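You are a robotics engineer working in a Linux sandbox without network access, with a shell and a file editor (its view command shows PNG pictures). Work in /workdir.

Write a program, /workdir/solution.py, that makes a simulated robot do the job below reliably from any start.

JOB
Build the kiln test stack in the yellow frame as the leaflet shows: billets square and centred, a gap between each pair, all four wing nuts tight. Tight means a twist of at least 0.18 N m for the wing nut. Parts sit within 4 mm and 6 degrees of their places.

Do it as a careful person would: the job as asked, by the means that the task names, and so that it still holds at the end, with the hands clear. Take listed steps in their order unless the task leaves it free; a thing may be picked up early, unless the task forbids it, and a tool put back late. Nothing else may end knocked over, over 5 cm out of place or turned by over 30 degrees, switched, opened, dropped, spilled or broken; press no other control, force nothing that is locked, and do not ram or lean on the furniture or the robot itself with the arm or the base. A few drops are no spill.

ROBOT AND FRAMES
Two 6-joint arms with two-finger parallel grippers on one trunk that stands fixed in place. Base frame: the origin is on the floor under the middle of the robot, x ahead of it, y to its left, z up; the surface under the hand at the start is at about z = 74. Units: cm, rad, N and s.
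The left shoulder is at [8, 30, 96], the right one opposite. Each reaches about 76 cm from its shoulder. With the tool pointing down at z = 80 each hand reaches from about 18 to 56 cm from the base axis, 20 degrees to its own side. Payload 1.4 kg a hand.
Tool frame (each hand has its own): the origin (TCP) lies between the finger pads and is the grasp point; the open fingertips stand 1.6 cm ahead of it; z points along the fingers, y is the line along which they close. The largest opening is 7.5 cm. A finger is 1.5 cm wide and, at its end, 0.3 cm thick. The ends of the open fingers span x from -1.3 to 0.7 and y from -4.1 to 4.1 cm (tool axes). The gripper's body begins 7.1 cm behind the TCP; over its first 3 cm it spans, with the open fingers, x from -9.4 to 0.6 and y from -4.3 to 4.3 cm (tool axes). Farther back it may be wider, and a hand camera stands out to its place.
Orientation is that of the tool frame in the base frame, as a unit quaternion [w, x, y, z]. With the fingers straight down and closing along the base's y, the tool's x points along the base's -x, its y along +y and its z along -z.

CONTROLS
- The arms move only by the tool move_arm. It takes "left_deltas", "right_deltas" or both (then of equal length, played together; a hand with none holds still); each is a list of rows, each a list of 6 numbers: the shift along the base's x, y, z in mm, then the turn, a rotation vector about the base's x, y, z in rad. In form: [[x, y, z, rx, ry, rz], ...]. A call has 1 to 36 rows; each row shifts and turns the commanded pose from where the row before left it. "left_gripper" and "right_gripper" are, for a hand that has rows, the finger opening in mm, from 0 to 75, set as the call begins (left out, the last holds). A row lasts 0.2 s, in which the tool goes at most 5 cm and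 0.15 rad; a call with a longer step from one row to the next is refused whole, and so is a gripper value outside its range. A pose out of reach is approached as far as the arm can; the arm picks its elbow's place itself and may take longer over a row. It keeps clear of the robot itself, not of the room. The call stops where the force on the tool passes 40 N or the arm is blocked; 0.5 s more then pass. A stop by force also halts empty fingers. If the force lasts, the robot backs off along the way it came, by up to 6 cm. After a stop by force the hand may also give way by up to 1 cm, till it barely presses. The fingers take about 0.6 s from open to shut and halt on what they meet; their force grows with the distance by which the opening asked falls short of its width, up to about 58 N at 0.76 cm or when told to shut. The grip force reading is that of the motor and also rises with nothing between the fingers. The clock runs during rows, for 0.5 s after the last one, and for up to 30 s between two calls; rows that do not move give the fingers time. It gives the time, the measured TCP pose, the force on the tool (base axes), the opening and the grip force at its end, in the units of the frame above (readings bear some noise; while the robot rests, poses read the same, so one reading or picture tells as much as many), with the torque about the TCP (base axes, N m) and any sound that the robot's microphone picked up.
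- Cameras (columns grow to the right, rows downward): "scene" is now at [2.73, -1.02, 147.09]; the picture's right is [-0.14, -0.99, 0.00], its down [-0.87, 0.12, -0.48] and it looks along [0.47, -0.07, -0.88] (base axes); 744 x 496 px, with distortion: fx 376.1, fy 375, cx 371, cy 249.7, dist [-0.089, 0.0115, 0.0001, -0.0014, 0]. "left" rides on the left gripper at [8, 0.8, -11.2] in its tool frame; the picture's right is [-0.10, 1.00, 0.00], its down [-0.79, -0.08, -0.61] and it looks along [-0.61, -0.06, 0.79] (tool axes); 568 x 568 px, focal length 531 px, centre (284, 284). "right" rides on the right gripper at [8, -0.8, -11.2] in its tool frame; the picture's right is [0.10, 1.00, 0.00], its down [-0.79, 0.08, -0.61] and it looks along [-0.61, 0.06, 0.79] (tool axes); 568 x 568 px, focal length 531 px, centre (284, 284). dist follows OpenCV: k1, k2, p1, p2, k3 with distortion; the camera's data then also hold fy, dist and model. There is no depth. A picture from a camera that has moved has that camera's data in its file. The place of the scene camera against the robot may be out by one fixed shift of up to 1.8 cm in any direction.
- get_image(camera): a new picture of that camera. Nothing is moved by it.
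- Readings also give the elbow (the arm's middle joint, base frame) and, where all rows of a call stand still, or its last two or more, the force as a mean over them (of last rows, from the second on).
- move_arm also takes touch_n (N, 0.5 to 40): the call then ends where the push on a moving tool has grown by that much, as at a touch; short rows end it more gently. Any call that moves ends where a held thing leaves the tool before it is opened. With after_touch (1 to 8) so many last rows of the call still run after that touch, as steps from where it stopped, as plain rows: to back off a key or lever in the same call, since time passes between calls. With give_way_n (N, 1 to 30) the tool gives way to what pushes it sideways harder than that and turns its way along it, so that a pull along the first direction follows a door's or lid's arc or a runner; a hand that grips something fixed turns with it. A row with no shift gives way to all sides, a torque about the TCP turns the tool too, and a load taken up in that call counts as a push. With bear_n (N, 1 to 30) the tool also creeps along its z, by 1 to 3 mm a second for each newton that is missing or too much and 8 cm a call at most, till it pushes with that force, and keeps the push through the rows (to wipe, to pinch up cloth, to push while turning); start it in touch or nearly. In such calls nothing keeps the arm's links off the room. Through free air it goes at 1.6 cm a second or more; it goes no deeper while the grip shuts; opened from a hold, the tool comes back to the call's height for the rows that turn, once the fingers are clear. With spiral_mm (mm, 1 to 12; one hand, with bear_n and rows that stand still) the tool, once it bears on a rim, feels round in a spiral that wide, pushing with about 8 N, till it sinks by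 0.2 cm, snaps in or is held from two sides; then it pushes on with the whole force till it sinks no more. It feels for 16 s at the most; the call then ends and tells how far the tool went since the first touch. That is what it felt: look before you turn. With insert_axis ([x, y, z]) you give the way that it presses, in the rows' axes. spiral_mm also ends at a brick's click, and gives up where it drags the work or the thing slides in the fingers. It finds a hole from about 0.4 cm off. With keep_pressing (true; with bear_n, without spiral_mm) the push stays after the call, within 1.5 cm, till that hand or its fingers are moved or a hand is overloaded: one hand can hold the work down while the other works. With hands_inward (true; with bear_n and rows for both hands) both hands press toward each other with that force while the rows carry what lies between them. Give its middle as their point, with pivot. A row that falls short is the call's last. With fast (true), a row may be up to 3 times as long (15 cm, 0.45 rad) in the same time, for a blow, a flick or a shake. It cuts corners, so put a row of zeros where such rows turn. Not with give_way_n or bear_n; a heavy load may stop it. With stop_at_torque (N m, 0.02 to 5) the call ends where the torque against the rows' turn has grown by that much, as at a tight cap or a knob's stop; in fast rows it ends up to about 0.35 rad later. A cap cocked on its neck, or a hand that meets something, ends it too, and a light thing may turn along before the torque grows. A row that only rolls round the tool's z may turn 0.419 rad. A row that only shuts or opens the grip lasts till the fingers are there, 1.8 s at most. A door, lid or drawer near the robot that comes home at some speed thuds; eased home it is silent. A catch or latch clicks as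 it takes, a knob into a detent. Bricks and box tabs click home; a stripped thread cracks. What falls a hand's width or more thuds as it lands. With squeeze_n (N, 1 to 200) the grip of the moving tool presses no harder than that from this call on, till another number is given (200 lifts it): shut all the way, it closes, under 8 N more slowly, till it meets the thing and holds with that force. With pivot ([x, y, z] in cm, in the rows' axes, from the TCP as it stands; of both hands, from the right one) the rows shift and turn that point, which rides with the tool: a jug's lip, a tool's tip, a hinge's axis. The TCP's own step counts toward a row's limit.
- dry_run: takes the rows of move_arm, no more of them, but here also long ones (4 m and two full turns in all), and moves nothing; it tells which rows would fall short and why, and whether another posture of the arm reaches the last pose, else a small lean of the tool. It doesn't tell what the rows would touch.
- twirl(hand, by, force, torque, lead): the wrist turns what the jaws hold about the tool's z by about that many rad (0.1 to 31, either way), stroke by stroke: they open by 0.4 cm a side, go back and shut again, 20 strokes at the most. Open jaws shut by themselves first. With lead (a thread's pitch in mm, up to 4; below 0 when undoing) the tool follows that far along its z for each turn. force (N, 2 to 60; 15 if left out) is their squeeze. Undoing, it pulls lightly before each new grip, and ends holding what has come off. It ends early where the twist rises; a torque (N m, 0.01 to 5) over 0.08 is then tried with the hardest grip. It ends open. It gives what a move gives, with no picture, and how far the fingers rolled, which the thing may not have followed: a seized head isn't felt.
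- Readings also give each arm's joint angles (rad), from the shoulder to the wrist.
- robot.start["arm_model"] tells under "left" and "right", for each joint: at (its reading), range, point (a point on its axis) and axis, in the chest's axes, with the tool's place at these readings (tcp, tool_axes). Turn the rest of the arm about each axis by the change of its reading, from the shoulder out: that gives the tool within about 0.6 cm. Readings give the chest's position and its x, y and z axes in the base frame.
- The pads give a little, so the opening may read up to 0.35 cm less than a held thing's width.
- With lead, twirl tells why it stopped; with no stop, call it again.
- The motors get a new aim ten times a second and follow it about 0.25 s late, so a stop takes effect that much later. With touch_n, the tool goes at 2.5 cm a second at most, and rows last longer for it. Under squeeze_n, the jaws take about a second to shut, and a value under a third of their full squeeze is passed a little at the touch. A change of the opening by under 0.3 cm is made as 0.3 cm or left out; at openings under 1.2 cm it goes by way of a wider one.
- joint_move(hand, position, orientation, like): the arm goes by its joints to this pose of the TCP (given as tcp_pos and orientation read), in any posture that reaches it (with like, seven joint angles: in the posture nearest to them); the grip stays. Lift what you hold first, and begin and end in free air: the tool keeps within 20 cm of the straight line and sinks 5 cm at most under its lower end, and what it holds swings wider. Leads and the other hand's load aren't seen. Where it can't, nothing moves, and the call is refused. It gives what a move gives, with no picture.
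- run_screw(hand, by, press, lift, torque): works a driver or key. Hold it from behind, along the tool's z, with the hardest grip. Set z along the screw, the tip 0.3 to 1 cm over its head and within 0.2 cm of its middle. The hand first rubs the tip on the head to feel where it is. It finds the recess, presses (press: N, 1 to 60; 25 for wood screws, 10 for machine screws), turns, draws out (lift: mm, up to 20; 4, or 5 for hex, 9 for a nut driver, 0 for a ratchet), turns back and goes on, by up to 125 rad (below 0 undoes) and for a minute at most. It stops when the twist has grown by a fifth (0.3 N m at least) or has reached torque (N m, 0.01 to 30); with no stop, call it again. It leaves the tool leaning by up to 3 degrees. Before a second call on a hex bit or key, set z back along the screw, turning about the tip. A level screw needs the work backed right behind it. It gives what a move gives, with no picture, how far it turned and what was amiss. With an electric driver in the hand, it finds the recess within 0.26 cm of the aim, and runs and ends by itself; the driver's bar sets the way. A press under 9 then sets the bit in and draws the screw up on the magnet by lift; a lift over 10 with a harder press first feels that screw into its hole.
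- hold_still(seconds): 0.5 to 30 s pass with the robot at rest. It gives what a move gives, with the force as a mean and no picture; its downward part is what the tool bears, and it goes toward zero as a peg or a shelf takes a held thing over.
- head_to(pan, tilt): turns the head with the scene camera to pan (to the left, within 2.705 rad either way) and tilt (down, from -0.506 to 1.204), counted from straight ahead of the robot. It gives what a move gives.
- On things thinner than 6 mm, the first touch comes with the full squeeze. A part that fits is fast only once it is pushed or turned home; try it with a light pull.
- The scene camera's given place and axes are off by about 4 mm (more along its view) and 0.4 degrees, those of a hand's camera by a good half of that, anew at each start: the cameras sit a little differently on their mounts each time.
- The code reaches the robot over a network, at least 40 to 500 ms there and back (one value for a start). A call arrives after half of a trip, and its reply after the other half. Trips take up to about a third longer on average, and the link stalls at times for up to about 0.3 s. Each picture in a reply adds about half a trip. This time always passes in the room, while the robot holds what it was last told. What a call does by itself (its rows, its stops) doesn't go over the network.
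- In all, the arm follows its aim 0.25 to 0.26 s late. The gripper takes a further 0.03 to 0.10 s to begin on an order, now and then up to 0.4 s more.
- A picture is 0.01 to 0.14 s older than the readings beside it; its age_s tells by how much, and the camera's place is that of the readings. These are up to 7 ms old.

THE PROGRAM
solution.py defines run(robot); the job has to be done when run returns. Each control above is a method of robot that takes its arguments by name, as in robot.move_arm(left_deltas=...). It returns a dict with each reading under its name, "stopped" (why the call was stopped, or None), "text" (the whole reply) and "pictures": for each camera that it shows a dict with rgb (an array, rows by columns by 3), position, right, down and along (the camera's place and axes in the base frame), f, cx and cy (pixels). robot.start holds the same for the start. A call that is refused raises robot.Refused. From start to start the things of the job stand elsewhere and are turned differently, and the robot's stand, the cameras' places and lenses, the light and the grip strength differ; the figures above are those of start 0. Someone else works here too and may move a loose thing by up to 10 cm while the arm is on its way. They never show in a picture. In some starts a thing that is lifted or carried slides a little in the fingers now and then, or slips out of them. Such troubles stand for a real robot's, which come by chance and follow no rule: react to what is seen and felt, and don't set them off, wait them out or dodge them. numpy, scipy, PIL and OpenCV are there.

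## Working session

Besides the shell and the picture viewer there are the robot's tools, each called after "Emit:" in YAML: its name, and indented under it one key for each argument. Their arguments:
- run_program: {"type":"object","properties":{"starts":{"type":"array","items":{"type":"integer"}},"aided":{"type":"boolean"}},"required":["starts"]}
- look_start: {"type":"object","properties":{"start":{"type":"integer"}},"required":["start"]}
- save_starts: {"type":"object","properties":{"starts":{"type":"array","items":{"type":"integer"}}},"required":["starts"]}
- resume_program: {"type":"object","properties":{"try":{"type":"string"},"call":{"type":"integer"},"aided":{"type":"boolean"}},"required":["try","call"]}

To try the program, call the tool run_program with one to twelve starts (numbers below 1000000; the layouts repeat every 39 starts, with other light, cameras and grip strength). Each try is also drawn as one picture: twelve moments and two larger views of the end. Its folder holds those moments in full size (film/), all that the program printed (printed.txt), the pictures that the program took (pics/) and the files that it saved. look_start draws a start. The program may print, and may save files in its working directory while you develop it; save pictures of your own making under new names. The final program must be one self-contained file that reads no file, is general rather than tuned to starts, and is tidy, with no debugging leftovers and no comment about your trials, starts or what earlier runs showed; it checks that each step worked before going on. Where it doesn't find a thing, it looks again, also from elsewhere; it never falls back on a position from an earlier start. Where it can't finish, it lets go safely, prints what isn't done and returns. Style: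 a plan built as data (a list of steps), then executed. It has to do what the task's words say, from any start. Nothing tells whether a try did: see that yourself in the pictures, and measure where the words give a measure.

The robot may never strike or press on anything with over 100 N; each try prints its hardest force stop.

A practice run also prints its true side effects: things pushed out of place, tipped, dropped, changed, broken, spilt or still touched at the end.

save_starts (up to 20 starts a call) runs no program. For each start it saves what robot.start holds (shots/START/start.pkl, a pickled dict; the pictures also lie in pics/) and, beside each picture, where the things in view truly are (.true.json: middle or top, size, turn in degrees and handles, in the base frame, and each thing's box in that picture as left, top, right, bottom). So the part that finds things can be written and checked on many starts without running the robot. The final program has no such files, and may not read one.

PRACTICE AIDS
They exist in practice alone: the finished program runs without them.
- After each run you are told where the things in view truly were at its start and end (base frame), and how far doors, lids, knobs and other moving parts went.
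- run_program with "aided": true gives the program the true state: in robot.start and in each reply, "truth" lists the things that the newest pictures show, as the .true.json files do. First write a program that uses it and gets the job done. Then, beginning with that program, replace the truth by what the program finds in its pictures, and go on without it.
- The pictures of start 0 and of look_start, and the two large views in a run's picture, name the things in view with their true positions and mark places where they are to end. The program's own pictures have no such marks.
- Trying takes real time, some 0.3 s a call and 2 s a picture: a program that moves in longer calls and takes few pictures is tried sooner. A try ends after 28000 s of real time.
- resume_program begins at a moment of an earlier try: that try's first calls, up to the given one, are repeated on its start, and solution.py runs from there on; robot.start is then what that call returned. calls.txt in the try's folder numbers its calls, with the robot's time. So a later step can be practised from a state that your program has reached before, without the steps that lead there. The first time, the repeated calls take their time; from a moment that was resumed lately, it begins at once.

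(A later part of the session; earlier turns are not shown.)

```bash
cd /workdir; cat src/d_finding.py src/e_arm.py
```

```text
# ---------------------------------------------------------------- finding things by colour

def between(value, low, high, soft=0.05):
    return np.clip(np.minimum(value - low, high - value) / (2 * soft) + 0.5, 0, 1)


def materials(view):
    """For each material a picture of how much each pixel looks like it, from 0 to 1."""
    if view.materials:
        return view.materials
    tone = np.log(cv2.GaussianBlur(view.rgb, (0, 0), 0.9) + 4)
    light, red, blue = tone[..., 1], tone[..., 0] - tone[..., 1], tone[..., 2] - tone[..., 1]
    green = -(red + blue) / 2
    mat = (green > 0.08) & (red < 0.05) & (blue < 0.05) & (view.hidden == 0)
    usual = np.median(green[mat]) if mat.sum() > 2000 else 0.2
    share = cv2.GaussianBlur(mat.astype(np.float32), (0, 0), 20)
    level = np.median(light[mat]) if mat.sum() > 2000 else np.median(light) - 0.3
    light = light - (cv2.GaussianBlur(light * mat, (0, 0), 20) + 0.02 * level) / (share + 0.02)
    view.materials = {
        "table": between(green, 0.5 * usual, 5, 0.03) * between(red, -2, 0.1),
        "yellow": between(red, 0.1, 0.7) * between(blue, -5, -0.68),
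        "wood": between(red, 0.1, 0.72) * between(blue, -0.62, -0.08) * between(light, 0.0, 5, 0.1),
        "red": between(red - 0.5 * np.abs(blue), 0.6, 5),
        "green": between(green, usual + 0.1, 5) * between(red, -3, 0.05),
        "blue": between(red, -3, 0.1) * between(blue, 0.28, 5),
        "sticker": between(red, -0.03, 0.29) * between(blue, -0.2, 0.09) * between(light, 0.35, 5, 0.15),
        "paper": between(red, -0.11, 0.3) * between(tone[..., 1] - level, -0.3, 5, 0.15),
        "bar": between(red, -0.13, 0.32) * between(blue, -0.05, 0.45) * between(light, -5, -0.1, 0.15),
    }
    return view.materials


def patterns(kind):
    """Patches (material, weight, x, y, length, width) that make up a thing's top face."""
    if kind == "frame":
        length, width = 2 * PLATE[0], 2 * PLATE[1]
        return [("yellow", 1.0, 0, 0, length, width)] + [
            ("yellow", -0.25, x, y, dx, dy) for s in (-1, 1)
            for x, y, dx, dy in ((s * (length / 2 + 1.5), 0, 2, width), (0, s * (width / 2 + 1.5), length, 2))]
    if kind == "leaflet":
        return [("paper", 0.5, 1, 0, 2, 42), ("paper", 0.5, 5, 0, 10, 46), ("paper", -0.8, -1.5, 0, 2, 42)]
    if kind in ("sticker", "bar"):
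        length, width = STRIP
        return [(kind, 1.0, 0, 0, length, width - 0.4)] + [
            patch for s in (-1, 1) for patch in ((kind, -0.4, 0, s * (width / 2 + 1.8), length, 1.0),
                                                 (kind, -0.1, s * (length / 2 + 1.0), 0, 1.5, width))]
    length, width = BILLET
    return [("wood", 0.5, 0, 0, length - 2, width - 0.4)] + [
        (kind, 0.35, s * (length / 2 - PAINT / 2), 0, PAINT, width - 0.6) for s in (-1, 1)]


def candidates(view, kind, top, area, count, yaws, cell=0.25, known=()):
    """Likely places (score, x, y, yaw) of a thing whose top face lies level at height top.

    area is (x, y, radius). The picture is warped to a plan view for each yaw and the
    thing's patches are summed over it."""
    looks = materials(view)
    size = 2 * int((area[2] + 14) / cell) + 1
    line = (np.arange(size) - size // 2) * cell
    gx, gy = np.meshgrid(line, line)
    ground = np.dstack([gx + area[0], gy + area[1], np.full_like(gx, top)])
    pixels, seen = view.project(ground), view.shows(ground, 0)
    parts = patterns(kind)
    free = view.covered_by(known) == 0
    plans = {name: np.where(seen, interpolate((looks[name] * free).astype(np.float32), pixels), np.float32(0.3))
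             for name in {part[0] for part in parts}}
    best, best_yaw = np.full((size, size), -1, np.float32), np.zeros((size, size))
    for yaw in yaws:
        warp = cv2.getRotationMatrix2D((size // 2, size // 2), np.degrees(yaw), 1)
        turned = {name: cv2.warpAffine(plan, warp, (size, size)) for name, plan in plans.items()}
        score = np.zeros((size, size), np.float32)
        for name, weight, x, y, length, width in parts:
            mean = cv2.blur(turned[name], (int(length / cell) | 1, int(width / cell) | 1))
            score += weight * np.roll(mean, (-round(y / cell), -round(x / cell)), (0, 1))
        score = cv2.warpAffine(score, warp, (size, size), flags=cv2.WARP_INVERSE_MAP | cv2.INTER_LINEAR)
        best_yaw[score > best] = yaw
        best = np.maximum(best, score)
    best[np.hypot(gx, gy) > area[2]] = -1
    found = []
    for _ in range(count):
        at = np.unravel_index(best.argmax(), best.shape)
        x, y, yaw = gx[at], gy[at], best_yaw[at]
        found.append((float(best[at]), x + area[0], y + area[1], yaw))
        along, across = (gx - x) * np.cos(yaw) + (gy - y) * np.sin(yaw), (gy - y) * np.cos(yaw) - (gx - x) * np.sin(yaw)
        best[(np.abs(along) < 14) & (np.abs(across) < (2.2 if kind in ("sticker", "bar") else 4.5))] = -1
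    return found


def overlaps(thing, others):
    middles = carry(thing.T, part_spheres(thing)[:, :3])
    return any(other.distance(middles).min() < 0.2 for other in others if other.kind != "leaflet")


YAWS = np.arange(0, np.pi, np.pi / 60)


def flat_guesses(view, kind, count, known, area):
    """Parts of a kind that may lie flat on the table, by colour and then by edges: (merit, support, part)."""
    guesses = []
    for score, x, y, yaw in candidates(view, kind, TABLE + HEIGHT[kind], area, count, YAWS, 1 / 3, known):
        if score > (0.35 if kind in ("sticker", "bar") else 0.55):
            part = Thing(kind, flat(x, y, TABLE + HEIGHT[kind] / 2, yaw))
            support, points = Fit([view], [part], {part: sliding(part, 1.0, 0.4, 0.04)}, known, spacing=3).best(3, 0.85).support()
            note("candidate", kind, score, support, points, part.T)
            if points > 30 and score + support > 1.28:
                guesses.append((support + 0.5 * score, support, part))
    return guesses


def tumbling(part, eye, size):
    """Covariance of a part that may lie anyhow, its distance from the eye being least sure."""
    ray = np.r_[unit(part.T[:3, 3] - eye), 0, 0, 0]
    return size ** 2 * (sliding(part, 1.0, 0.5, 0.06) + np.outer(ray, ray) * 2.5 ** 2 + spinning(part, 0.17, 0) + spinning(part, 0.13, 1))


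def is_borne(part, things, slack):
    """Whether a part rests on the table or on some of the things, rather than in the air or under the table."""
    spheres = part_spheres(part)
    gap = clearance(carry(part.T, spheres[:, :3]), spheres[:, 3], [thing for thing in things if thing.kind != "leaflet"])
    return lowest_of(part.T, corners_of(part)) > TABLE - slack and gap < slack


def fallen_guesses(view, kind, count, known, area):
    """Like flat_guesses, for a part that may lie on its edge, aslant or on other things."""
    guesses, eye = [], view.T[:3, 3]
    paper = [thing for thing in known if thing.kind == "leaflet"]
    for top in TABLE + HEIGHT[kind] + np.array([1, 5, 10]):
        for (score, x, y, yaw), shape in itertools.product(candidates(view, kind, top, area, count, YAWS, 1 / 3, paper), (SHAPES[kind], ON_EDGE[kind])):
            part = Thing(kind, flat(x, y, top - shape.boxes[0, 1, 2], yaw), shape)
            if score > 0.25 and not any(other.kind == kind and norm(np.subtract(*view.project(np.array([other.T[:3, 3], part.T[:3, 3]])))) < 6 for other in known):
                support, points = Fit([view], [part], {part: tumbling(part, eye, 1)}, known, spacing=3).best(5, 0.92).support()
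                note("fallen", kind, is_on_edge(part), score, support, points, part.T[:3, 3], np.degrees(turn_vector(flat(0, 0, 0, -yaw_of(part.T))[:3, :3] @ part.T[:3, :3])))
                part.fallen = True
                if points > 60 and score + support > 1.2 and is_borne(part, known, 0.04 * norm(part.T[:3, 3] - eye)):
                    guesses.append((support + 0.5 * score - 0.04, support, part))
    return guesses


class TablePlan:
    """The table top as the scene camera shows it, on a grid."""

    CELL = 0.25

    def __init__(self, view, known, table=None):
        self.view = view
        gx, gy = np.meshgrid(np.arange(12, 95, self.CELL), np.arange(-95, 95, self.CELL), indexing="ij")
        self.ground = np.dstack([gx, gy, np.full_like(gx, TABLE)])
        covered = cv2.dilate(view.covered_by(known), np.ones((5, 5), np.uint8)) | cv2.dilate(view.hidden, np.ones((7, 7), np.uint8))
        pixels = view.project(self.ground)
        self.colours = interpolate(view.smooth, pixels)
        self.seen = view.shows(self.ground, 0) & (look_up(covered, pixels) == 0)
        self.low, self.high = (table.low, table.high) if table else self.extent(pixels)

    def extent(self, pixels):
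        green = self.seen & (interpolate(materials(self.view)["table"].astype(np.float32), pixels) > 0.5)
        green = cv2.morphologyEx(green.astype(np.uint8), cv2.MORPH_OPEN, np.ones((9, 9), np.uint8))
        _, labels, stats, _ = cv2.connectedComponentsWithStats(green)
        pieces = 1 + np.flatnonzero(stats[1:, cv2.CC_STAT_AREA] * self.CELL ** 2 > 60)
        cells = np.argwhere(np.isin(labels, pieces))
        return [self.ground[tuple(np.percentile(cells, p, 0).astype(int))][:2] for p in (0.05, 99.95)]

    def on_table(self, points, margin=0.0):
        return ((points[..., :2] > self.low + margin) & (points[..., :2] < self.high - margin)).all(-1)

    def mean(self, values, where, size):
        window = (int(size / self.CELL) | 1,) * 2
        share = cv2.blur(where.astype(np.float32), window)
        return cv2.blur((values * where).astype(np.float32), window) / np.maximum(share, 1e-3)

    def spots(self):
        """Small spots that stand out from the table around them: (score, place), the best first."""
        seen = self.seen & self.on_table(self.ground, 1.0)
        tone = np.log(self.colours + 6)
        change = np.zeros_like(tone)
        plain = seen
        for _ in range(2):
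            change = tone - np.dstack([self.mean(tone[..., i], plain, 7) for i in range(3)])
            plain = seen & (np.abs(change).max(2) < 0.2)
        bright = np.maximum(change[..., 0], 2 * (change[..., 0] - change[..., 1]))
        odd = np.clip(bright / 0.4 - 0.4, 0, 1) + 0.3 * np.clip(-change[..., 1] / 0.3 - 0.5, 0, 1)
        odd *= seen & (self.mean(plain, seen, 7) > 0.3)
        inner, outer = (self.mean(odd, np.ones_like(seen), size) * size ** 2 for size in (4, 9))
        score = inner - 0.6 * (outer - inner)
        found = []
        while len(found) < 8 and score.max() > 0.4:
            at = np.unravel_index(score.argmax(), score.shape)
            near = np.linalg.norm(self.ground - self.ground[at], axis=2)
            middle = np.average(self.ground[near < 3], 0, odd[near < 3])
            found.append((float(score[at]), self.view.on_level(self.view.project(middle), TABLE + 1.0)[0]))
            score[near < 3.5] = 0
        return found


def find_leaflet(view, frame):
    """The leaflet, which leans back from its foot behind the frame."""
    x, y, _ = frame.T[:3, 3]
    score, x, y, _ = candidates(view, "leaflet", TABLE, (x + 26, y, 15), 1, [0.0], cell=0.5)[0]
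    leaflet = Thing("leaflet", pose((x, y, TABLE), turn(Y * 0.4)), Shape(boxes=[((0, -21, 0), (0.1, 21, 30.5))]))
    fit = Fit([view], [leaflet], {leaflet: spread((0.4, 4, 0), (0, 0.02, 0.015))}, [frame], spacing=3).best(8, 0.85)
    note("leaflet", score, fit.support(), leaflet.T[:3, 3] - (x, y, TABLE), turn_vector(leaflet.T[:3, :3]))
    leaflet.shape = Shape(boxes=[((-0.3, -21.5, 0), (2, 21.5, 31.5))])
    return leaflet if score > 0.2 else None


# ---------------------------------------------------------------- the arms

JOINTS = [0, 1, 3, 4, 5, 6]
FRICTION = np.array([4, 11, 7, 5.5, 6.5, 5]) * 1e-3   # how far each moving joint trails its aim
STIFFNESS = np.array([80, 80, 80, 10, 10, 10])         # N m per rad
JERK = 0.0015                                          # how far off its aim a moved joint sticks
JOINT_SETS = np.array(list(itertools.product((0, 1), repeat=6)))[1:]
PARKED = np.array([-1.5, 0.08, 1.75, 1.32, 1.57, 0.0])
TIP = np.array([0.1, 0.0, 1.5])                        # middle of the fingers' ends, tool frame
SIGHT = np.array([-0.42, 0.0, 0.9])                    # where the hand's camera sees past the fingers
STRAIGHT_ELBOW = 0.5                                   # no plan stretches the arm farther
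BALL = unit(np.array(list(itertools.product((-1.0, 0.0, 1.0), repeat=3))))

# What calibration finds out about an arm, with the spread expected beforehand.
ERRORS = {"offset": [0.035] * 6, "sag": [0.015] * 4, "play": [0.001],
          "base": [1.0, 1.0, 0.4, 0.01, 0.01, 0.012], "mount": [0.2, 0.15, 0.22, 0.004, 0.004, 0.004]}
ERROR_AT = dict(zip(ERRORS, np.split(np.arange(23), np.cumsum([len(v) for v in ERRORS.values()])[:-1])))
PLAY = 0.0027


@functools.lru_cache(64)
def hand_spheres(opening):
    """Spheres (x, y, z, radius) that cover the hand, in the tool frame."""
    spheres = []
    finger = ((1.35, -0.35, 0.15), (0.7, -0.9, 0.2), (0.0, -1.5, 0.27), (-1.0, -2.4, 0.38), (-2.0, -3.3, 0.5),
              (-3.2, -5.0, 0.7), (-4.6, -8.7, 0.9), (-6.2, -8.4, 1.15))
    for side, (z, front, radius) in itertools.product((-1, 1), finger):
        back = 0.7 - radius
        for x in np.linspace(front, back, int((back - front) / (0.6 + 1.2 * radius)) + 2):
            spheres.append((x, side * (opening / 2 + radius + 0.03 * (1.5 - z)), z, radius))
    spheres += [(x, y, -7.9, 1.2) for x in np.linspace(-8.5, -0.4, 5) for y in np.linspace(-3.6, 3.6, 5)]
    spheres += [(-4.8, 0, z, 3.2) for z in (-10.5, -13.5, -16.5)] + [(-8.5, 0, -10, 2.0), (-8.5, 0, -16.5, 3.6)]
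    spheres += [(x, 0, -11.6, 0.9) for x in np.arange(-1.0, 6.0, 1.2)] + [(7.6, y, -12, 1.9) for y in (-0.5, 0.5)]
    return np.array(spheres)


def hand_outlines(opening):
    """Corner points of the convex pieces of the hand that its own camera sees."""
    pieces = [[(0.65, 0, 1.5), (0.65, 0.27, 1.5), (-0.47, 0, 1.5), (-1.73, 0, 0.05), (0.65, 0.72, -0.95)],
              [(-1.73, 0, 0.05), (0.65, 0.72, -0.95), (-3.94, 0.15, -2.42), (-7, 0.25, -4), (0.8, 2.3, -5.9),
               (0.9, 2.35, -6.6), (0.7, 2.35, -8), (0.7, 0.4, -8), (-7, 0.3, -8)]]
    outlines = [(np.array(piece) + Y * opening / 2) * (1, side, 1) for piece in pieces for side in (-1, 1)]
    rack = [(x, y - opening / 2, z) for x in (-1, 0.8) for y in (-2.3, 3.7) for z in (-6.35, -8)]
    rail = [(x, y, z) for x in (-1, 0.8) for y in (-4.6, 4.6) for z in (-7.35, -9)]
    return outlines + [np.array(rack), np.array(rail)]


class Arm:
    """One arm: its kinematics, what is known of their errors, and its moves."""

    def __init__(self, robot, side):
        self.robot, self.side, self.sign = robot, side, 1 if side == "left" else -1
        start = robot.start
        model = start["arm_model"][side]
        chest = pose(start["chest position"], Rotation.from_matrix(np.array(start["chest axes"]).T).as_matrix())
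        self.zero = np.array(model["at"])[JOINTS]
        self.limits = np.array(model["range"])[JOINTS] + (0.05, -0.05)
< truncated lines 262-268 >
...         screw[:3, :3], screw[:3, 3] = cross_matrix(axis), np.cross(point, axis)
        self.reset_calibration()
        self.slack, self.play = np.zeros(6), 0.0
        self.held = self.grip = self.span = self.taken_at = None
        self.local = pose()
        self.q = None
        self.read(start)
        self.mount = inverse(self.nominal(self.q)) @ View(start["pictures"][side]).T

    # ---- kinematics

    def links(self, Q):
        angle = (np.asarray(Q) - self.zero)[..., None, None]
        steps = np.eye(4) + np.sin(angle) * self.screws + (1 - np.cos(angle)) * (self.screws @ self.screws)
        for i in range(1, 6):
            steps[..., i, :, :] = steps[..., i - 1, :, :] @ steps[..., i, :, :]
        return steps

    def nominal(self, Q):
        return self.links(Q)[..., 5, :, :] @ self.home

    def skeleton(self, Q):
        """The tool pose, and a point and the axis of each joint."""
        links = self.links(Q)
        points = np.einsum("...ijk,ik->...ij", links[..., :3, :3], self.points) + links[..., :3, 3]
        return links[..., 5, :, :] @ self.home, points, np.einsum("...ijk,ik->...ij", links[..., :3, :3], self.axes)

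    def jacobian(self, Q):
        T, points, axes = self.skeleton(Q)
        return np.concatenate([np.cross(axes, T[..., None, :3, 3] - points), axes], -1).swapaxes(-1, -2)

    def tool(self, Q=None, errors=None):
        """The true tool pose at these motor angles, by the calibration."""
        Q = self.q if Q is None else Q
        errors = self.errors if errors is None else errors
        T, points, axes = self.skeleton(Q)
        weight = T[..., :3, :] @ (-4.4, 0, -11, 1)
        load = (np.cross(weight[..., None, :] - points, -Z) * axes).sum(-1) / 30
        sag = np.r_[0, errors[ERROR_AT["sag"]], 0] * load
        play = np.r_[self.play * (PLAY + errors[ERROR_AT["play"]]), np.zeros(5)]
        about = pose(self.points[0])
        base = nudged(about, errors[ERROR_AT["base"]]) @ inverse(about)
        return self.local @ base @ self.nominal(Q + errors[ERROR_AT["offset"]] + sag - play)

    def camera(self, q=None, errors=None):
        errors = self.errors if errors is None else errors
        return self.tool(q, errors) @ nudged(self.mount, errors[ERROR_AT["mount"]])

    def solve(self, targets, seed=None):
        """Motor angles for true tool poses, and which of them are within reach."""
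        targets = np.asarray(targets)
        wanted = targets.reshape(-1, 4, 4)
        if seed is None:
            wrist = wanted[:, :3, :] @ (-4.4, 0, -17, 1) - self.points[0]
            bearing = np.arctan2(wrist[:, 1], wrist[:, 0])
            heading = np.arctan2(-wanted[:, 0, 1], wanted[:, 1, 1])
            Q = np.tile([0, 0.5, 1.4, 1.1, np.pi / 2, 0], (len(wanted), 1))
            Q[:, 0] = -self.sign * bearing
            Q[:, 5] = np.clip(self.sign * wrapped(heading - bearing), -2, 2)
        else:
            Q = np.broadcast_to(seed, (len(wanted), 6)).copy()
        scale = np.array([1, 1, 1, 20, 20, 20])
        miss, busy = np.zeros(len(Q)), np.arange(len(Q))
        for _ in range(25):
            T = self.tool(Q[busy])
            turns = Rotation.from_matrix(wanted[busy, :3, :3] @ T[:, :3, :3].swapaxes(1, 2)).as_rotvec()
            error = np.c_[wanted[busy, :3, 3] - T[:, :3, 3], turns] * scale
            miss[busy] = np.linalg.norm(error, axis=1)
            going = miss[busy] > 0.002
            busy, error = busy[going], error[going]
            if not len(busy):
                break
            J = self.jacobian(Q[busy]) * scale[:, None]
            step = np.linalg.solve(J.swapaxes(1, 2) @ J + 0.3 * np.eye(6), J.swapaxes(1, 2) @ error[..., None])[..., 0]
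            step /= np.maximum(np.abs(step).max(1, keepdims=True) / 0.4, 1)
            Q[busy] = np.clip(Q[busy] + step, *self.limits.T)
        return Q.reshape(*targets.shape[:-2], 6), (miss < 0.03).reshape(targets.shape[:-2])

    def spheres(self, Q, local, true=True):
        """Middles and radii of spheres given in the tool frame, and of some that cover the forearm."""
        T, points, _ = self.skeleton(Q)
        T = self.tool(Q) if true else T
        hand = local[:, :3] @ T[..., :3, :3].swapaxes(-1, -2) + T[..., None, :3, 3]
        share = np.linspace(0, 1, 6)[:, None]
        forearm = points[..., 2:3, :] * (1 - share) + points[..., 3:4, :] * share
        return np.concatenate([hand, forearm], -2), np.r_[local[:, 3], np.full(6, 4.5)]

    # ---- calibration

    def reset_calibration(self):
        self.errors, self.surprise = np.zeros(23), 0.0
        self.doubt = np.diag(np.concatenate(list(ERRORS.values())) ** 2)

    def camera_jacobian(self, q=None):
        here = self.camera(q)
        return np.array([twist_between(here, self.camera(q, self.errors + 1e-4 * d)) for d in np.eye(23)]).T / 1e-4

    def learn(self, jacobian, prior, twist, covariance):
        """Kalman update from a fit that turned a prior into this twist and covariance."""
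        gain = self.doubt @ jacobian.T @ np.linalg.inv(prior)
        self.errors = self.errors + gain @ twist
        self.doubt = self.doubt - gain @ (prior - covariance) @ gain.T

    def look(self):
        view = View(self.robot.get_image(camera=self.side)["pictures"][self.side])
        self.local = pose()
        view.T = self.camera()
        self.mask(view)
        return view

    def fit(self, view, things, free, screens, needed=0.65, thorough=False):
        """Fits the camera and the free things to a view, and learns from it if it fits well."""
        before = [(node, node.T) for node in (view, *free)]
        jacobian = self.camera_jacobian()
        prior = jacobian @ self.doubt @ jacobian.T + spread(0.04, 0.0012)
        fit = Fit([view], things, {view: prior, **free}, screens).best(*(14, 0.9) if thorough else (3, 0.8), *free)
        support, points = fit.support(*free)
        twist = twist_between(before[0][1], view.T)
        surprise = twist @ np.linalg.solve(prior, twist)
        note("fit", self.side, [t.kind for t in things], support, points, surprise, twist)
        if support < needed or points < 25 or surprise > 80:
            for node, T in before:
                node.T = T
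            return False
        self.local, self.surprise = pose(), surprise
        self.learn(jacobian, prior * max(1, surprise / 15), twist, fit.covariance[:6, :6])
        self.local = view.T @ inverse(self.camera())
        return True

    def mask(self, view, margin=3):
        view.hidden[:] = 0
        for corners in hand_outlines(self.opening):
            view.paint(view.hidden, carry(self.tool(), corners))
        view.hidden = cv2.dilate(view.hidden, np.ones((2 * margin + 1,) * 2, np.uint8))
        view.edge_maps.clear()

    def hide_in(self, view):
        """Marks what this arm hides from the scene camera."""
        middles, radii = self.spheres(self.q, hand_spheres(self.opening))
        points = self.skeleton(self.q)[1]
        links = [(a + (b - a) * share, 4.2) for a, b in zip(points, points[1:5]) for share in np.linspace(0, 1, 9)]
        for middle, radius in [*zip(middles[:-6], radii + 0.5), *links]:
            view.paint(view.hidden, middle + radius * BALL)

    def find_fingertips(self, view):
        """Learns how the camera sits on the hand from where it shows the fingertips."""
        at = ERROR_AT["mount"]
        view.hidden[:] = 0
        view.edge_maps.clear()
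        view.T = before = nudged(self.mount, self.errors[at])
        prior = self.doubt[np.ix_(at, at)] + spread(0.03, 0.001)
        fit = Fit([view], [Thing("fingers", pose(), Fingertips(self.opening))], {view: prior}).search(3).refine()
        found = fit.support()[0] > 0.8
        if found:
            self.learn(np.eye(23)[at], prior, twist_between(before, view.T), fit.covariance)
        view.T = self.camera()
        self.mask(view)
        return found

    # ---- moving

    def read(self, reply):
        """Takes the joint angles from a reply, sharpened by its finer tool position."""
        w, x, y, z = reply[self.side + "_orientation"]
        tool = pose(reply[self.side + "_tcp_pos"], Rotation.from_quat([x, y, z, w]).as_matrix())
        q = np.array(reply[self.side + "_joint angles"])[JOINTS]
        scale = np.array([1 / 0.008] * 3 + [1 / 0.0007] * 3)
        rows = np.vstack([self.jacobian(q) * scale[:, None], np.eye(6) / 0.0005])
        q = q + np.linalg.lstsq(rows, np.r_[twist_between(self.nominal(q), tool) * scale, np.zeros(6)], rcond=None)[0]
        if self.q is not None:
            self.play = float(np.clip(self.play + (q[0] - self.q[0]) / PLAY, -1, 1))
        self.q, self.reply = q, reply
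        self.opening = reply[self.side + "_width"]
        self.force, self.torque = np.array(reply[self.side + "_force"]), np.array(reply[self.side + "_ft_torque"])
        if self.held:
            self.held.T = self.tool() @ self.grip

    def send(self, aims, opening=None, **options):
        """Plays motor aims as rows of the commanded tool pose. Tells whether all of them ran."""
        poses = self.nominal(np.vstack([self.q + self.slack, aims]))
        rows = []
        for a, b in zip(poses, poses[1:]):
            twist = twist_between(a, b)
            parts = int(max(norm(twist[:3]) / 4.8, norm(twist[3:]) / 0.145)) + 1
            rows += [(twist * (10, 10, 10, 1, 1, 1) / parts).tolist()] * parts
        if opening is not None:
            options[self.side + "_gripper"] = float(np.clip(10 * opening, 0, 75))
        for i in range(0, len(rows), 36):
            reply = self.robot.move_arm(**{self.side + "_deltas": rows[i:i + 36]}, **options)
            self.read(reply)
            if self.held:
                check(self.opening > self.span - 0.7, "the %s slipped out of the fingers" % self.held.kind)
            if reply["stopped"] or "out of reach" in reply["text"]:
                return False
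        return True

    def follow(self, path, touching=False, wait=0, **options):
        """Follows motor angles, each joint's aim leading by what friction holds it back.

        In touch with something, the lead that the push takes is kept in mind too."""
        path = np.atleast_2d(path)
        start, slack, aims = self.q, self.slack, []
        way, since = np.zeros(6), start.copy()
        for q in path:
            moving = np.abs(q - since) > 0.0008
            way = np.where(moving, np.sign(q - since), way)
            if not aims and len(path) > 1:
                first = np.sign(path[:4][-1] - start) * (np.abs(path[:4][-1] - start) > 0.002)
                aims.append(start + np.where(first != 0, 0.8 * first * FRICTION, slack))
            since = np.where(moving, q, since)
            aims.append(q + np.where(way != 0, way * FRICTION, slack))
        done = self.send([start + slack] * wait + aims, **options)
        lead = aims[-1] - self.q
        if not done:
            line = np.vstack([np.linspace(a, b, 10) for a, b in zip([start + slack] + aims, aims)]) - self.q
            self.slack = line[np.linalg.norm(line, axis=1).argmin()] * ("row's line" in self.reply["text"])
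        elif touching:
            self.slack = lead
        else:
            followed = (way != 0) & (np.abs(self.q - start) > 0.0015)
            lead = np.clip(lead, -1.4 * FRICTION, 1.4 * FRICTION)
            self.slack = np.where(followed, (lead + way * FRICTION) / 2, np.clip(lead, -FRICTION, FRICTION))
        return done

    def glide(self, corners, speed=4.0, **options):
        """Goes through motor angles in straight joint moves, easing out and in."""
        corners = np.vstack([self.q, corners])
        self.local = pose()
        path = []
        for a, b in zip(corners, corners[1:]):
            T = self.nominal(a + (b - a) * np.linspace(0, 1, 5)[:, None])
            twists = np.array([twist_between(u, v) for u, v in zip(T, T[1:])])
            length = max(np.linalg.norm(twists[:, :3], axis=1).sum(), 30 * np.linalg.norm(twists[:, 3:], axis=1).sum())
            path.append(a + (b - a) * eased(length, speed)[:, None])
        return self.follow(np.vstack(path), **options)

    def line(self, target, speed=1.5, **options):
        """Moves the tool straight to a true pose, as far as that is within reach."""
        here = self.tool()
        twist = twist_between(here, target)
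        shares = eased(max(norm(twist[:3]), 25 * norm(twist[3:])), speed)
        path, reached = self.solve([nudged(here, twist * share) for share in shares], self.q)
        path = path[np.logical_and.accumulate(reached)]
        return bool(len(path)) and self.follow(path, **options) and bool(reached.all())

    def settle(self, target, within=0.08, points=(TIP,), depth=1.0, tries=6):
        """Creeps till some points of the tool are where the target pose has them.

        The joints move in small jerks, so only those that are worth it are moved."""
        weights = np.array([1, 1, depth])
        for attempt in range(tries + 1):
            here, J = self.tool(), self.jacobian(self.q)
            offsets = (carry(target, points) - carry(here, points)) * weights
            tilt = twist_between(here, target)[3:]
            miss = max(np.linalg.norm(offsets, axis=1).max(), 3 * norm(tilt))
            if miss < within or attempt == tries:
                break
            levers = carry(here, points) - here[:3, 3]
            rows = np.vstack([((J[:3].T + np.cross(J[3:].T, lever)) * weights).T for lever in levers] + [3 * J[3:]])
            error = np.r_[offsets.ravel(), 3 * tilt]
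            steps = [np.linalg.lstsq(np.vstack([rows * chosen, np.eye(6)]), np.r_[error, np.zeros(6)], rcond=None)[0] for chosen in JOINT_SETS]
            costs = [norm(error - rows @ step) ** 2 + norm(rows * chosen * JERK) ** 2 for step, chosen in zip(steps, JOINT_SETS)]
            self.follow(self.q + steps[int(np.argmin(costs))])
        note("settle", attempt, miss)
        return miss

    def set_fingers(self, opening, squeeze=200):
        self.send([self.q + self.slack], opening, squeeze_n=squeeze)

    def relax(self):
        """Stops pushing on what the hand touches."""
        self.send([self.q])
        self.slack = np.zeros(6)

    def feel_in(self, way):
        """Bears on a rim and feels round till the held thing sinks along the way."""
        way = self.nominal(self.q)[:3, :3] @ self.tool()[:3, :3].T @ way
        self.send([self.q + self.slack] * 2, bear_n=8, spiral_mm=3, insert_axis=way.tolist())
        self.slack = -self.jacobian(self.q).T @ np.r_[self.force / 100, self.torque] / STIFFNESS

    def is_parked(self):
        return np.abs(self.q - PARKED).max() < 0.1

    def hold(self, thing):
        self.held, self.grip, self.span = thing, inverse(self.tool()) @ thing.T, self.opening


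def eased(length, speed):
    """Shares of a way, row by row, that start and end slowly."""
    count = int(1.5 * length / speed) + (3 if length > 0.5 else 1)
    share = np.arange(1, count + 1) / count
    return share * share * (3 - 2 * share)
```

```bash
cd /workdir; cat src/f_room.py src/g_scene.py
```

```text
# ---------------------------------------------------------------- keeping clear

PLATFORM = (-9, -44, 80), (14.2, 44, 89.6)
# The robot's platform and mast, with the distance that its controller keeps from them.
BODY = Thing("body", pose(), Shape(boxes=[((-11, -45.5, 76), (17, 45.5, 89.6)), ((-9, -8, 80), (7, 8, 160))]))


def part_spheres(thing):
    """Spheres that fill a part, in its own frame."""
    if thing.kind == "nut":
        return np.array([(0, 0, 0.7, 0.9), (-1.4, 0, 1.5, 0.7), (1.4, 0, 1.5, 0.7)])
    half = thing.shape.boxes[0, 1]
    radius = half.min()
    across = np.linspace(-1, 1, 3 if half[1:].max() > 2 else 2)[:, None] * (half[1:] - radius)
    return np.array([(x, y, z, radius) for x in np.linspace(-1, 1, 15) * (half[0] - 0.7 * radius) for y, z in across])


def clearance(middles, radii, things, table=True):
    """The least gap between each set of spheres and the things."""
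    gap = (middles[..., 2] - radii - TABLE).min(-1) if table else np.full(middles.shape[:-2], 10.0)
    low, high = middles.reshape(-1, 3).min(0) - 8, middles.reshape(-1, 3).max(0) + 8
    for thing in things:
        solids = thing.shape.solids
        corners = carry(thing.T, list(itertools.product(*zip(solids[:, 0].min(0), solids[:, 1].max(0)))))
        if (corners.max(0) > low).all() and (corners.min(0) < high).all():
            reach = radii[:, None] + 3
            near = ((middles > corners.min(0) - reach) & (middles < corners.max(0) + reach)).all(-1)
            gaps = np.full(near.shape, 3.0)
            gaps[near] = thing.distance(middles[near]) - np.broadcast_to(radii, near.shape)[near]
            gap = np.minimum(gap, gaps.min(-1))
    return np.minimum(gap, 3.0)


def arm_clearance(arm, Q, things, opening=None, load=None, table=True):
    """The least gap of the arm at each posture; load is a part and its pose in the tool."""
    local = hand_spheres(arm.opening if opening is None else opening)
    if load:
        spheres = part_spheres(load[0])
        local = np.vstack([local, np.c_[carry(load[1], spheres[:, :3]), spheres[:, 3]]])
    body_gap = clearance(*arm.spheres(Q, local, true=False), [BODY], table=False)
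    return np.minimum(clearance(*arm.spheres(Q, local), things, table), 3 * body_gap)


def route(arm, goal, things, margin=1.8, opening=None):
    """Postures through which the arm gets to the goal clear of all things, or None."""
    load = (arm.held, arm.grip) if arm.held else None

    def gaps(Q):
        return arm_clearance(arm, Q, things, opening, load)

    ends = np.array([arm.q, goal])
    end_gaps, end_places = gaps(ends), arm.tool(ends)[:, :3, 3]

    def free(a, b):
        Q = a + (b - a) * np.linspace(0, 1, int(np.abs(b - a).max() / 0.03) + 3)[:, None]
        travel = np.linalg.norm(arm.tool(Q)[:, None, :3, 3] - end_places, axis=2)
        needed = np.minimum(margin, (end_gaps - 0.15 + margin / 12 * travel).min(1))
        return all((gaps(Q[i::3]) >= needed[i::3]).all() for i in (1, 2, 0))

    if free(*ends):
        return [goal]
    random = np.random.default_rng(0)
    share = random.uniform(-0.1, 1.1, (500, 1))
    stops = ends[0] + (ends[1] - ends[0]) * np.clip(share + random.normal(0, 0.15, (500, 6)), 0, 1)
    stops += random.normal((0, -0.6, 0, -0.5, 0, 0), (0.6, 0.7, 0.8, 0.7, 0.3, 0.6), (500, 6)) * random.uniform(0.1, 0.7, (500, 1))
    lifted, reached = arm.solve([raised(T, up) for T in arm.tool(ends) for up in (3, 6, 10, 14)], np.repeat(ends, 4, 0))
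    stops = np.clip(np.vstack([stops, lifted[reached]]), *arm.limits.T)
    T = arm.tool(stops)
    stops = stops[(stops[:, 2] > STRAIGHT_ELBOW) & (T[:, 2, 2] < -0.45) & (T[:, 2, 3] < 108) & (gaps(stops) > margin)]

    def length(a, b):
        return np.linalg.norm((a - b) * (1, 1, 0.8, 0.6, 0.5, 0.4), axis=-1)

    stops = stops[np.argsort(length(stops, ends[0]) + length(stops, ends[1]))][:150]
    leaving, arriving = [], []
    for stop in stops:
        leaves, arrives = free(ends[0], stop), free(stop, goal)
        if leaves and arrives:
            return [stop, goal]
        pairs = [(stop, other) for other in arriving[:4]] if leaves else [(other, stop) for other in leaving[:4]] if arrives else []
        for a, b in pairs:
            if free(a, b):
                return [a, b, goal]
        if leaves or arrives:
            (leaving if leaves else arriving).append(stop)
    return None


# ---------------------------------------------------------------- the room

COUNTS = {"red": 2, "green": 2, "blue": 2, "sticker": 4, "bar": 2, "nut": 4}


class Room:
    """What is known of the things, kept up to date from the cameras. The frame is the datum."""

    def __init__(self, robot):
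        self.robot = robot
        self.arms = [Arm(robot, side) for side in ("left", "right")]
        self.frame = self.leaflet = self.table = None
        self.parts = []
        self.blanks = []        # spots that looked like nuts and were none
        self.last_seen = []     # where the part that was missed last had been
        self.top_billets = None     # the kind and places of the pair that was trued up last
        self.setbacks = 0       # failed attempts at the present step
        self.random = np.random.default_rng(0)
        self.scene_error = np.zeros(6)
        self.head, self.turned = robot.start["head pan, tilt"], 0.0

    def things(self, *but):
        known = [self.frame, self.leaflet, *self.parts]
        return [thing for thing in known if thing and thing not in but]

    def landmarks(self):
        """What a hand's camera goes by: the frame, and the clamp bars once they hide it."""
        return [self.frame] + [part for part in self.parts if part.kind == "bar" and part.placed]

    def loose(self, kind):
        return [part for part in self.parts if part.kind == kind and not part.placed]

    def placed_at(self, kind, goal):
        near = [part for part in self.parts if part.kind == kind and part.placed and norm(part.T[:3, 3] - goal[:3, 3]) < 2.5]
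        return near[0] if near else None

    def missing(self, kind):
        return max(0, COUNTS[kind] - sum(part.kind == kind for part in self.parts))

    def forget(self, part):
        self.parts.remove(part)
        self.last_seen = [part.T[:3, 3]]

    def dismiss(self, nut):
        self.forget(nut)
        self.blanks.append(nut.T[:3, 3])

    def variety(self, count=None):
        """Chance costs that grow with the setbacks, so that a step is tried in other ways."""
        return self.random.uniform(0, 0.8 * self.setbacks, count)

    # ---- moving among the things

    def go(self, arm, goal, opening=None):
        """Takes an arm to a posture by a free way, with the other one parked."""
        for other in self.arms:
            if other is not arm:
                self.park(other)
        self.travel(arm, goal, opening)

    def travel(self, arm, goal, opening=None):
        widest = max(arm.opening, opening or 0)
        for margin in (1.8, 0.9, 0.4):
            way = route(arm, goal, self.things(arm.held), margin, widest)
            if way:
                return check(arm.glide(way, opening=opening), "the arm was stopped on its way")
        raise Trouble("no free way for the arm")

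    def park(self, arm):
        if not arm.is_parked():
            self.travel(arm, PARKED)

    # ---- the scene camera

    def scene(self, turned=0.0):
        """A view from the head with the arms out of the way, its pose put right by the frame."""
        for arm in self.arms:
            self.park(arm)
        if turned != self.turned:
            self.robot.head_to(pan=self.head[0] + turned, tilt=self.head[1])
            self.turned = turned
        view = View(self.robot.get_image(camera="scene")["pictures"]["scene"])
        given = view.T
        view.T = nudged(given, self.scene_error)
        for arm in self.arms:
            arm.hide_in(view)
        view.paint(view.hidden, np.array(list(itertools.product(*np.linspace(*PLATFORM, 9).T[:2], [PLATFORM[1][2]]))))
        if self.frame:
            frame, free = self.frame, {view: spread(0.3, 0.004)}
        else:
            _, x, y, yaw = candidates(view, "frame", TABLE + 1, (42, 0, 40), 1, np.arange(-0.8, 0.81, 0.1))[0]
            frame = Thing("frame", flat(x, y, TABLE, yaw))
            free = {frame: sliding(frame, 1.5, 1.5, 0.08), view: spread((0, 0, 0.8), 0.007)}
        fit = Fit([view], [frame], free, self.parts, spacing=3).search().refine()
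        note("scene", fit.support())
        if fit.support()[0] > 0.5:
            self.frame, self.scene_error = frame, twist_between(given, view.T)
        else:
            view.T = nudged(given, self.scene_error)
        return view

    def in_sight(self, view, part):
        points = carry(part.T, part_spheres(part)[:, :3])
        shown = view.shows(points, 8)
        for thing in self.things(part):
            shown &= ~thing.covers(view.T[:3, 3], points, 0.3)
        return shown.mean() > 0.7

    def survey(self):
        """Finds the parts on the table anew, turning the head where some don't show."""
        views, known = [], [hub_of(nut) for nut in self.loose("nut")]

        def nuts():
            spots = [spot for view in views for spot in TablePlan(view, self.things()).spots()]
            return self.nuts_at([(score * (1 + 2 * any(norm(place - old) < 1.5 for old in known)), place) for score, place in spots])

        for turned in (0, 0.45, -0.45):
            view = self.scene(turned)
            if not turned:
                self.parts = [part for part in self.parts if not ((part.fallen or lies_low(part.T)) and self.in_sight(view, part))]
            if self.frame:
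                views.append(view)
                self.leaflet = self.leaflet or find_leaflet(view, self.frame)
                self.table = self.table or TablePlan(view, self.things())
                self.search(view, [flat_guesses], self.frame.T[:3, 3] + 10 * X, 70, 0.6)
                if sum(map(self.missing, COUNTS)) == len(nuts()):
                    break
        check(views, "the frame isn't in sight")
        for view in views if self.setbacks else ():
            self.search(view, [fallen_guesses], (self.last_seen + [self.frame.T[:3, 3]])[0], 35, 0.62)
        self.parts += nuts()
        note("survey", [(p.kind, p.T[:2, 3].round(1), round(np.degrees(yaw_of(p.T)))) for p in self.parts if not p.placed], view=view, things=self.parts)

    def search(self, view, guessers, place, radius, needed):
        """Adds the missing long parts that a view shows around a place with the needed support, and gives them."""
        before = self.parts
        guesses = [guess for kind in COUNTS if kind != "nut" and self.missing(kind) for guesser in guessers
                   for guess in guesser(view, kind, 7 if radius > 10 else 2, self.things(), (*place[:2], radius))]
        for _, support, part in sorted(guesses, key=lambda guess: -guess[0]):
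            on_table = self.table.on_table(carry(part.T, [(-9, 0, 0), (0, 0, 0), (9, 0, 0)]), -1 if support > 0.78 else 2).sum() >= 2
            vague = [nut for nut in self.parts if nut.shape is NUT_ANY_WAY]
            if support > needed and on_table and self.missing(part.kind) and not overlaps(part, self.things(*vague)):
                self.parts = [other for other in self.parts if not (other in vague and overlaps(part, [other]))] + [part]
        return [part for part in self.parts if part not in before]

    def nuts_at(self, spots):
        nuts = []
        spots = [(score * 0.3 ** sum(norm((place - blank)[:2]) < 1.5 for blank in self.blanks), place) for score, place in spots]
        for score, place in sorted(spots, key=lambda spot: -spot[0]):
            apart = all(thing.distance(place) > 0.6 for thing in self.things() + nuts)
            near = min(norm((place - arm.points[0])[:2]) for arm in self.arms) < 66
            if score > 1.3 * 0.75 ** self.setbacks and apart and near and len(nuts) < self.missing("nut"):
                nuts.append(Thing("nut", flat(*place[:2], TABLE), NUT_ANY_WAY))
        return nuts

    def oversee(self, parts):
        """Measures from the head where parts lie on the stack. Tells whether they all show."""
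        view, found = self.scene(), True
        for part in parts:
            before = part.T
            fit = Fit([view], [part], {part: sliding(part, 0.5, 0.3, 0.02)}, self.things(), spacing=2).search().refine()
            note("overseen", part.kind, fit.support(), twist_between(before, part.T), view=view, things=[self.frame, part])
            if fit.support()[0] < 0.5:
                part.T, found = before, False
        return found

    # ---- the hand cameras

    def calibrate(self, arm, count=6):
        """Looks at the frame from the postures that tell most about the arm's errors, till enough views agree."""
        random = np.random.default_rng(1)
        tools = []
        for yaw, pitch, roll, z, dx, dy in random.uniform((-0.6, -0.2, -0.3, 97, -4, -4), (1.9, 0.55, 0.3, 101, 4, 4), (300, 6)):
            R = turn(-Z * arm.sign * yaw) @ turn(-Y * pitch) @ turn(X * roll) @ DOWN
            eye, sight = R @ arm.mount[:3, 3], R @ SIGHT
            aim = self.frame.T[:3, 3] + (dx, dy, 4)
            tools.append(pose(aim + sight * (z + eye[2] - aim[2]) / sight[2] - eye, R))
        Q, reached = arm.solve(tools)
        Q = Q[reached & (Q[:, 2] > STRAIGHT_ELBOW) & (arm_clearance(arm, Q, self.things()) > 2.9) & (arm.tool(Q)[:, 0, 3] > 20)][:40]
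        jacobians = [arm.camera_jacobian(q) for q in Q]
        good = 0
        for _ in range(3 * count):
            gains = [np.linalg.slogdet(J @ arm.doubt @ J.T + spread(0.08, 0.003))[1] for J in jacobians]
            best = int(np.argmax(gains - 0.8 * np.linalg.norm(Q - arm.q, axis=1) - 9 * (np.abs(Q - arm.q).max(1) < 0.1)))
            self.go(arm, Q[best], (4.0, 7.5, 1.5)[good % 3])
            view = arm.look()
            if good < 3:
                arm.find_fingertips(view)
            good += arm.fit(view, [self.frame], {}, self.parts, 0.7, good < 3)
            if arm.surprise > 20:
                arm.reset_calibration()
                good = 0
            if good == count:
                return
        raise Trouble("the %s hand's camera doesn't make out the frame" % arm.side)

    def look(self, arm):
        """A view from the hand, its pose put right by the frame where that shows."""
        view = arm.look()
        if sum(len(Edges(view, thing, self.things()).points) for thing in self.landmarks()) > 80:
            arm.fit(view, self.landmarks(), {}, self.parts)
        if arm.held:
            arm.held.T = arm.tool() @ arm.grip
        return view

    def find_again(self, arm, part, needed=0.65):
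        """Measures a part that rests on a level support. Tells whether it is about where it was."""
        view = self.look(arm)
        if part.kind == "nut":
            doubt = sliding(part, 0.3, 0.3, 0.1) + rocking(part)
        elif part.fallen:
            doubt = tumbling(part, view.T[:3, 3], 0.25)
        else:
            doubt = sliding(part, 0.8, 0.5, 0.04) + spread((0, 0, 0.3), 0.01) * (is_strip(part) and not lies_low(part.T))
        found = arm.fit(view, [part], {part: doubt}, self.things(), needed)
        note("found", part.kind, found, part.T[:3, 3], np.degrees(yaw_of(part.T)), view=view, things=[self.frame, part])
        return found

    def confirm(self, arm, part):
        if not self.find_again(arm, part):
            self.forget(part)
            raise Trouble("the %s isn't where it was" % part.kind)

    def see_held(self, arm):
        """Measures how the held part sits in the fingers."""
        view, part = self.look(arm), arm.held
        expected, results = part.T, []
        closing = arm.tool()[:3, 1]
        ahead = unit(np.cross(closing, Z))
        axes = np.kron(np.eye(2), np.array([ahead, closing, np.cross(ahead, closing)]).T)
        skew = spinning(part, 0.12) * (part.kind == "nut")
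        for along, up, angle, starts in ((0.3, 0.18, 0.04, 1), (1.0, 0.6, 0.2, 6), (3.0, 0.3, 0.1, 6)):
            part.T = expected
            prior = axes @ spread((along, 0.06, up), (0.02, angle, 0.015)) @ axes.T + skew
            fit = Fit([view], [part], {part: prior}, self.things(), spacing=6).best(starts, 0.8)
            note("held", part.kind, fit.support(), axes.T @ twist_between(expected, part.T), view=view, things=[self.frame, part])
            results.append((fit.support()[0] - 0.03 * len(results), part.T))
            if results[-1][0] > 0.75:
                break
        support, seen = max(results, key=lambda result: result[0])
        part.T = seen if support > 0.58 else expected
        check(support > 0.58, "the %s doesn't show in the fingers" % part.kind)
        arm.hold(part)
```

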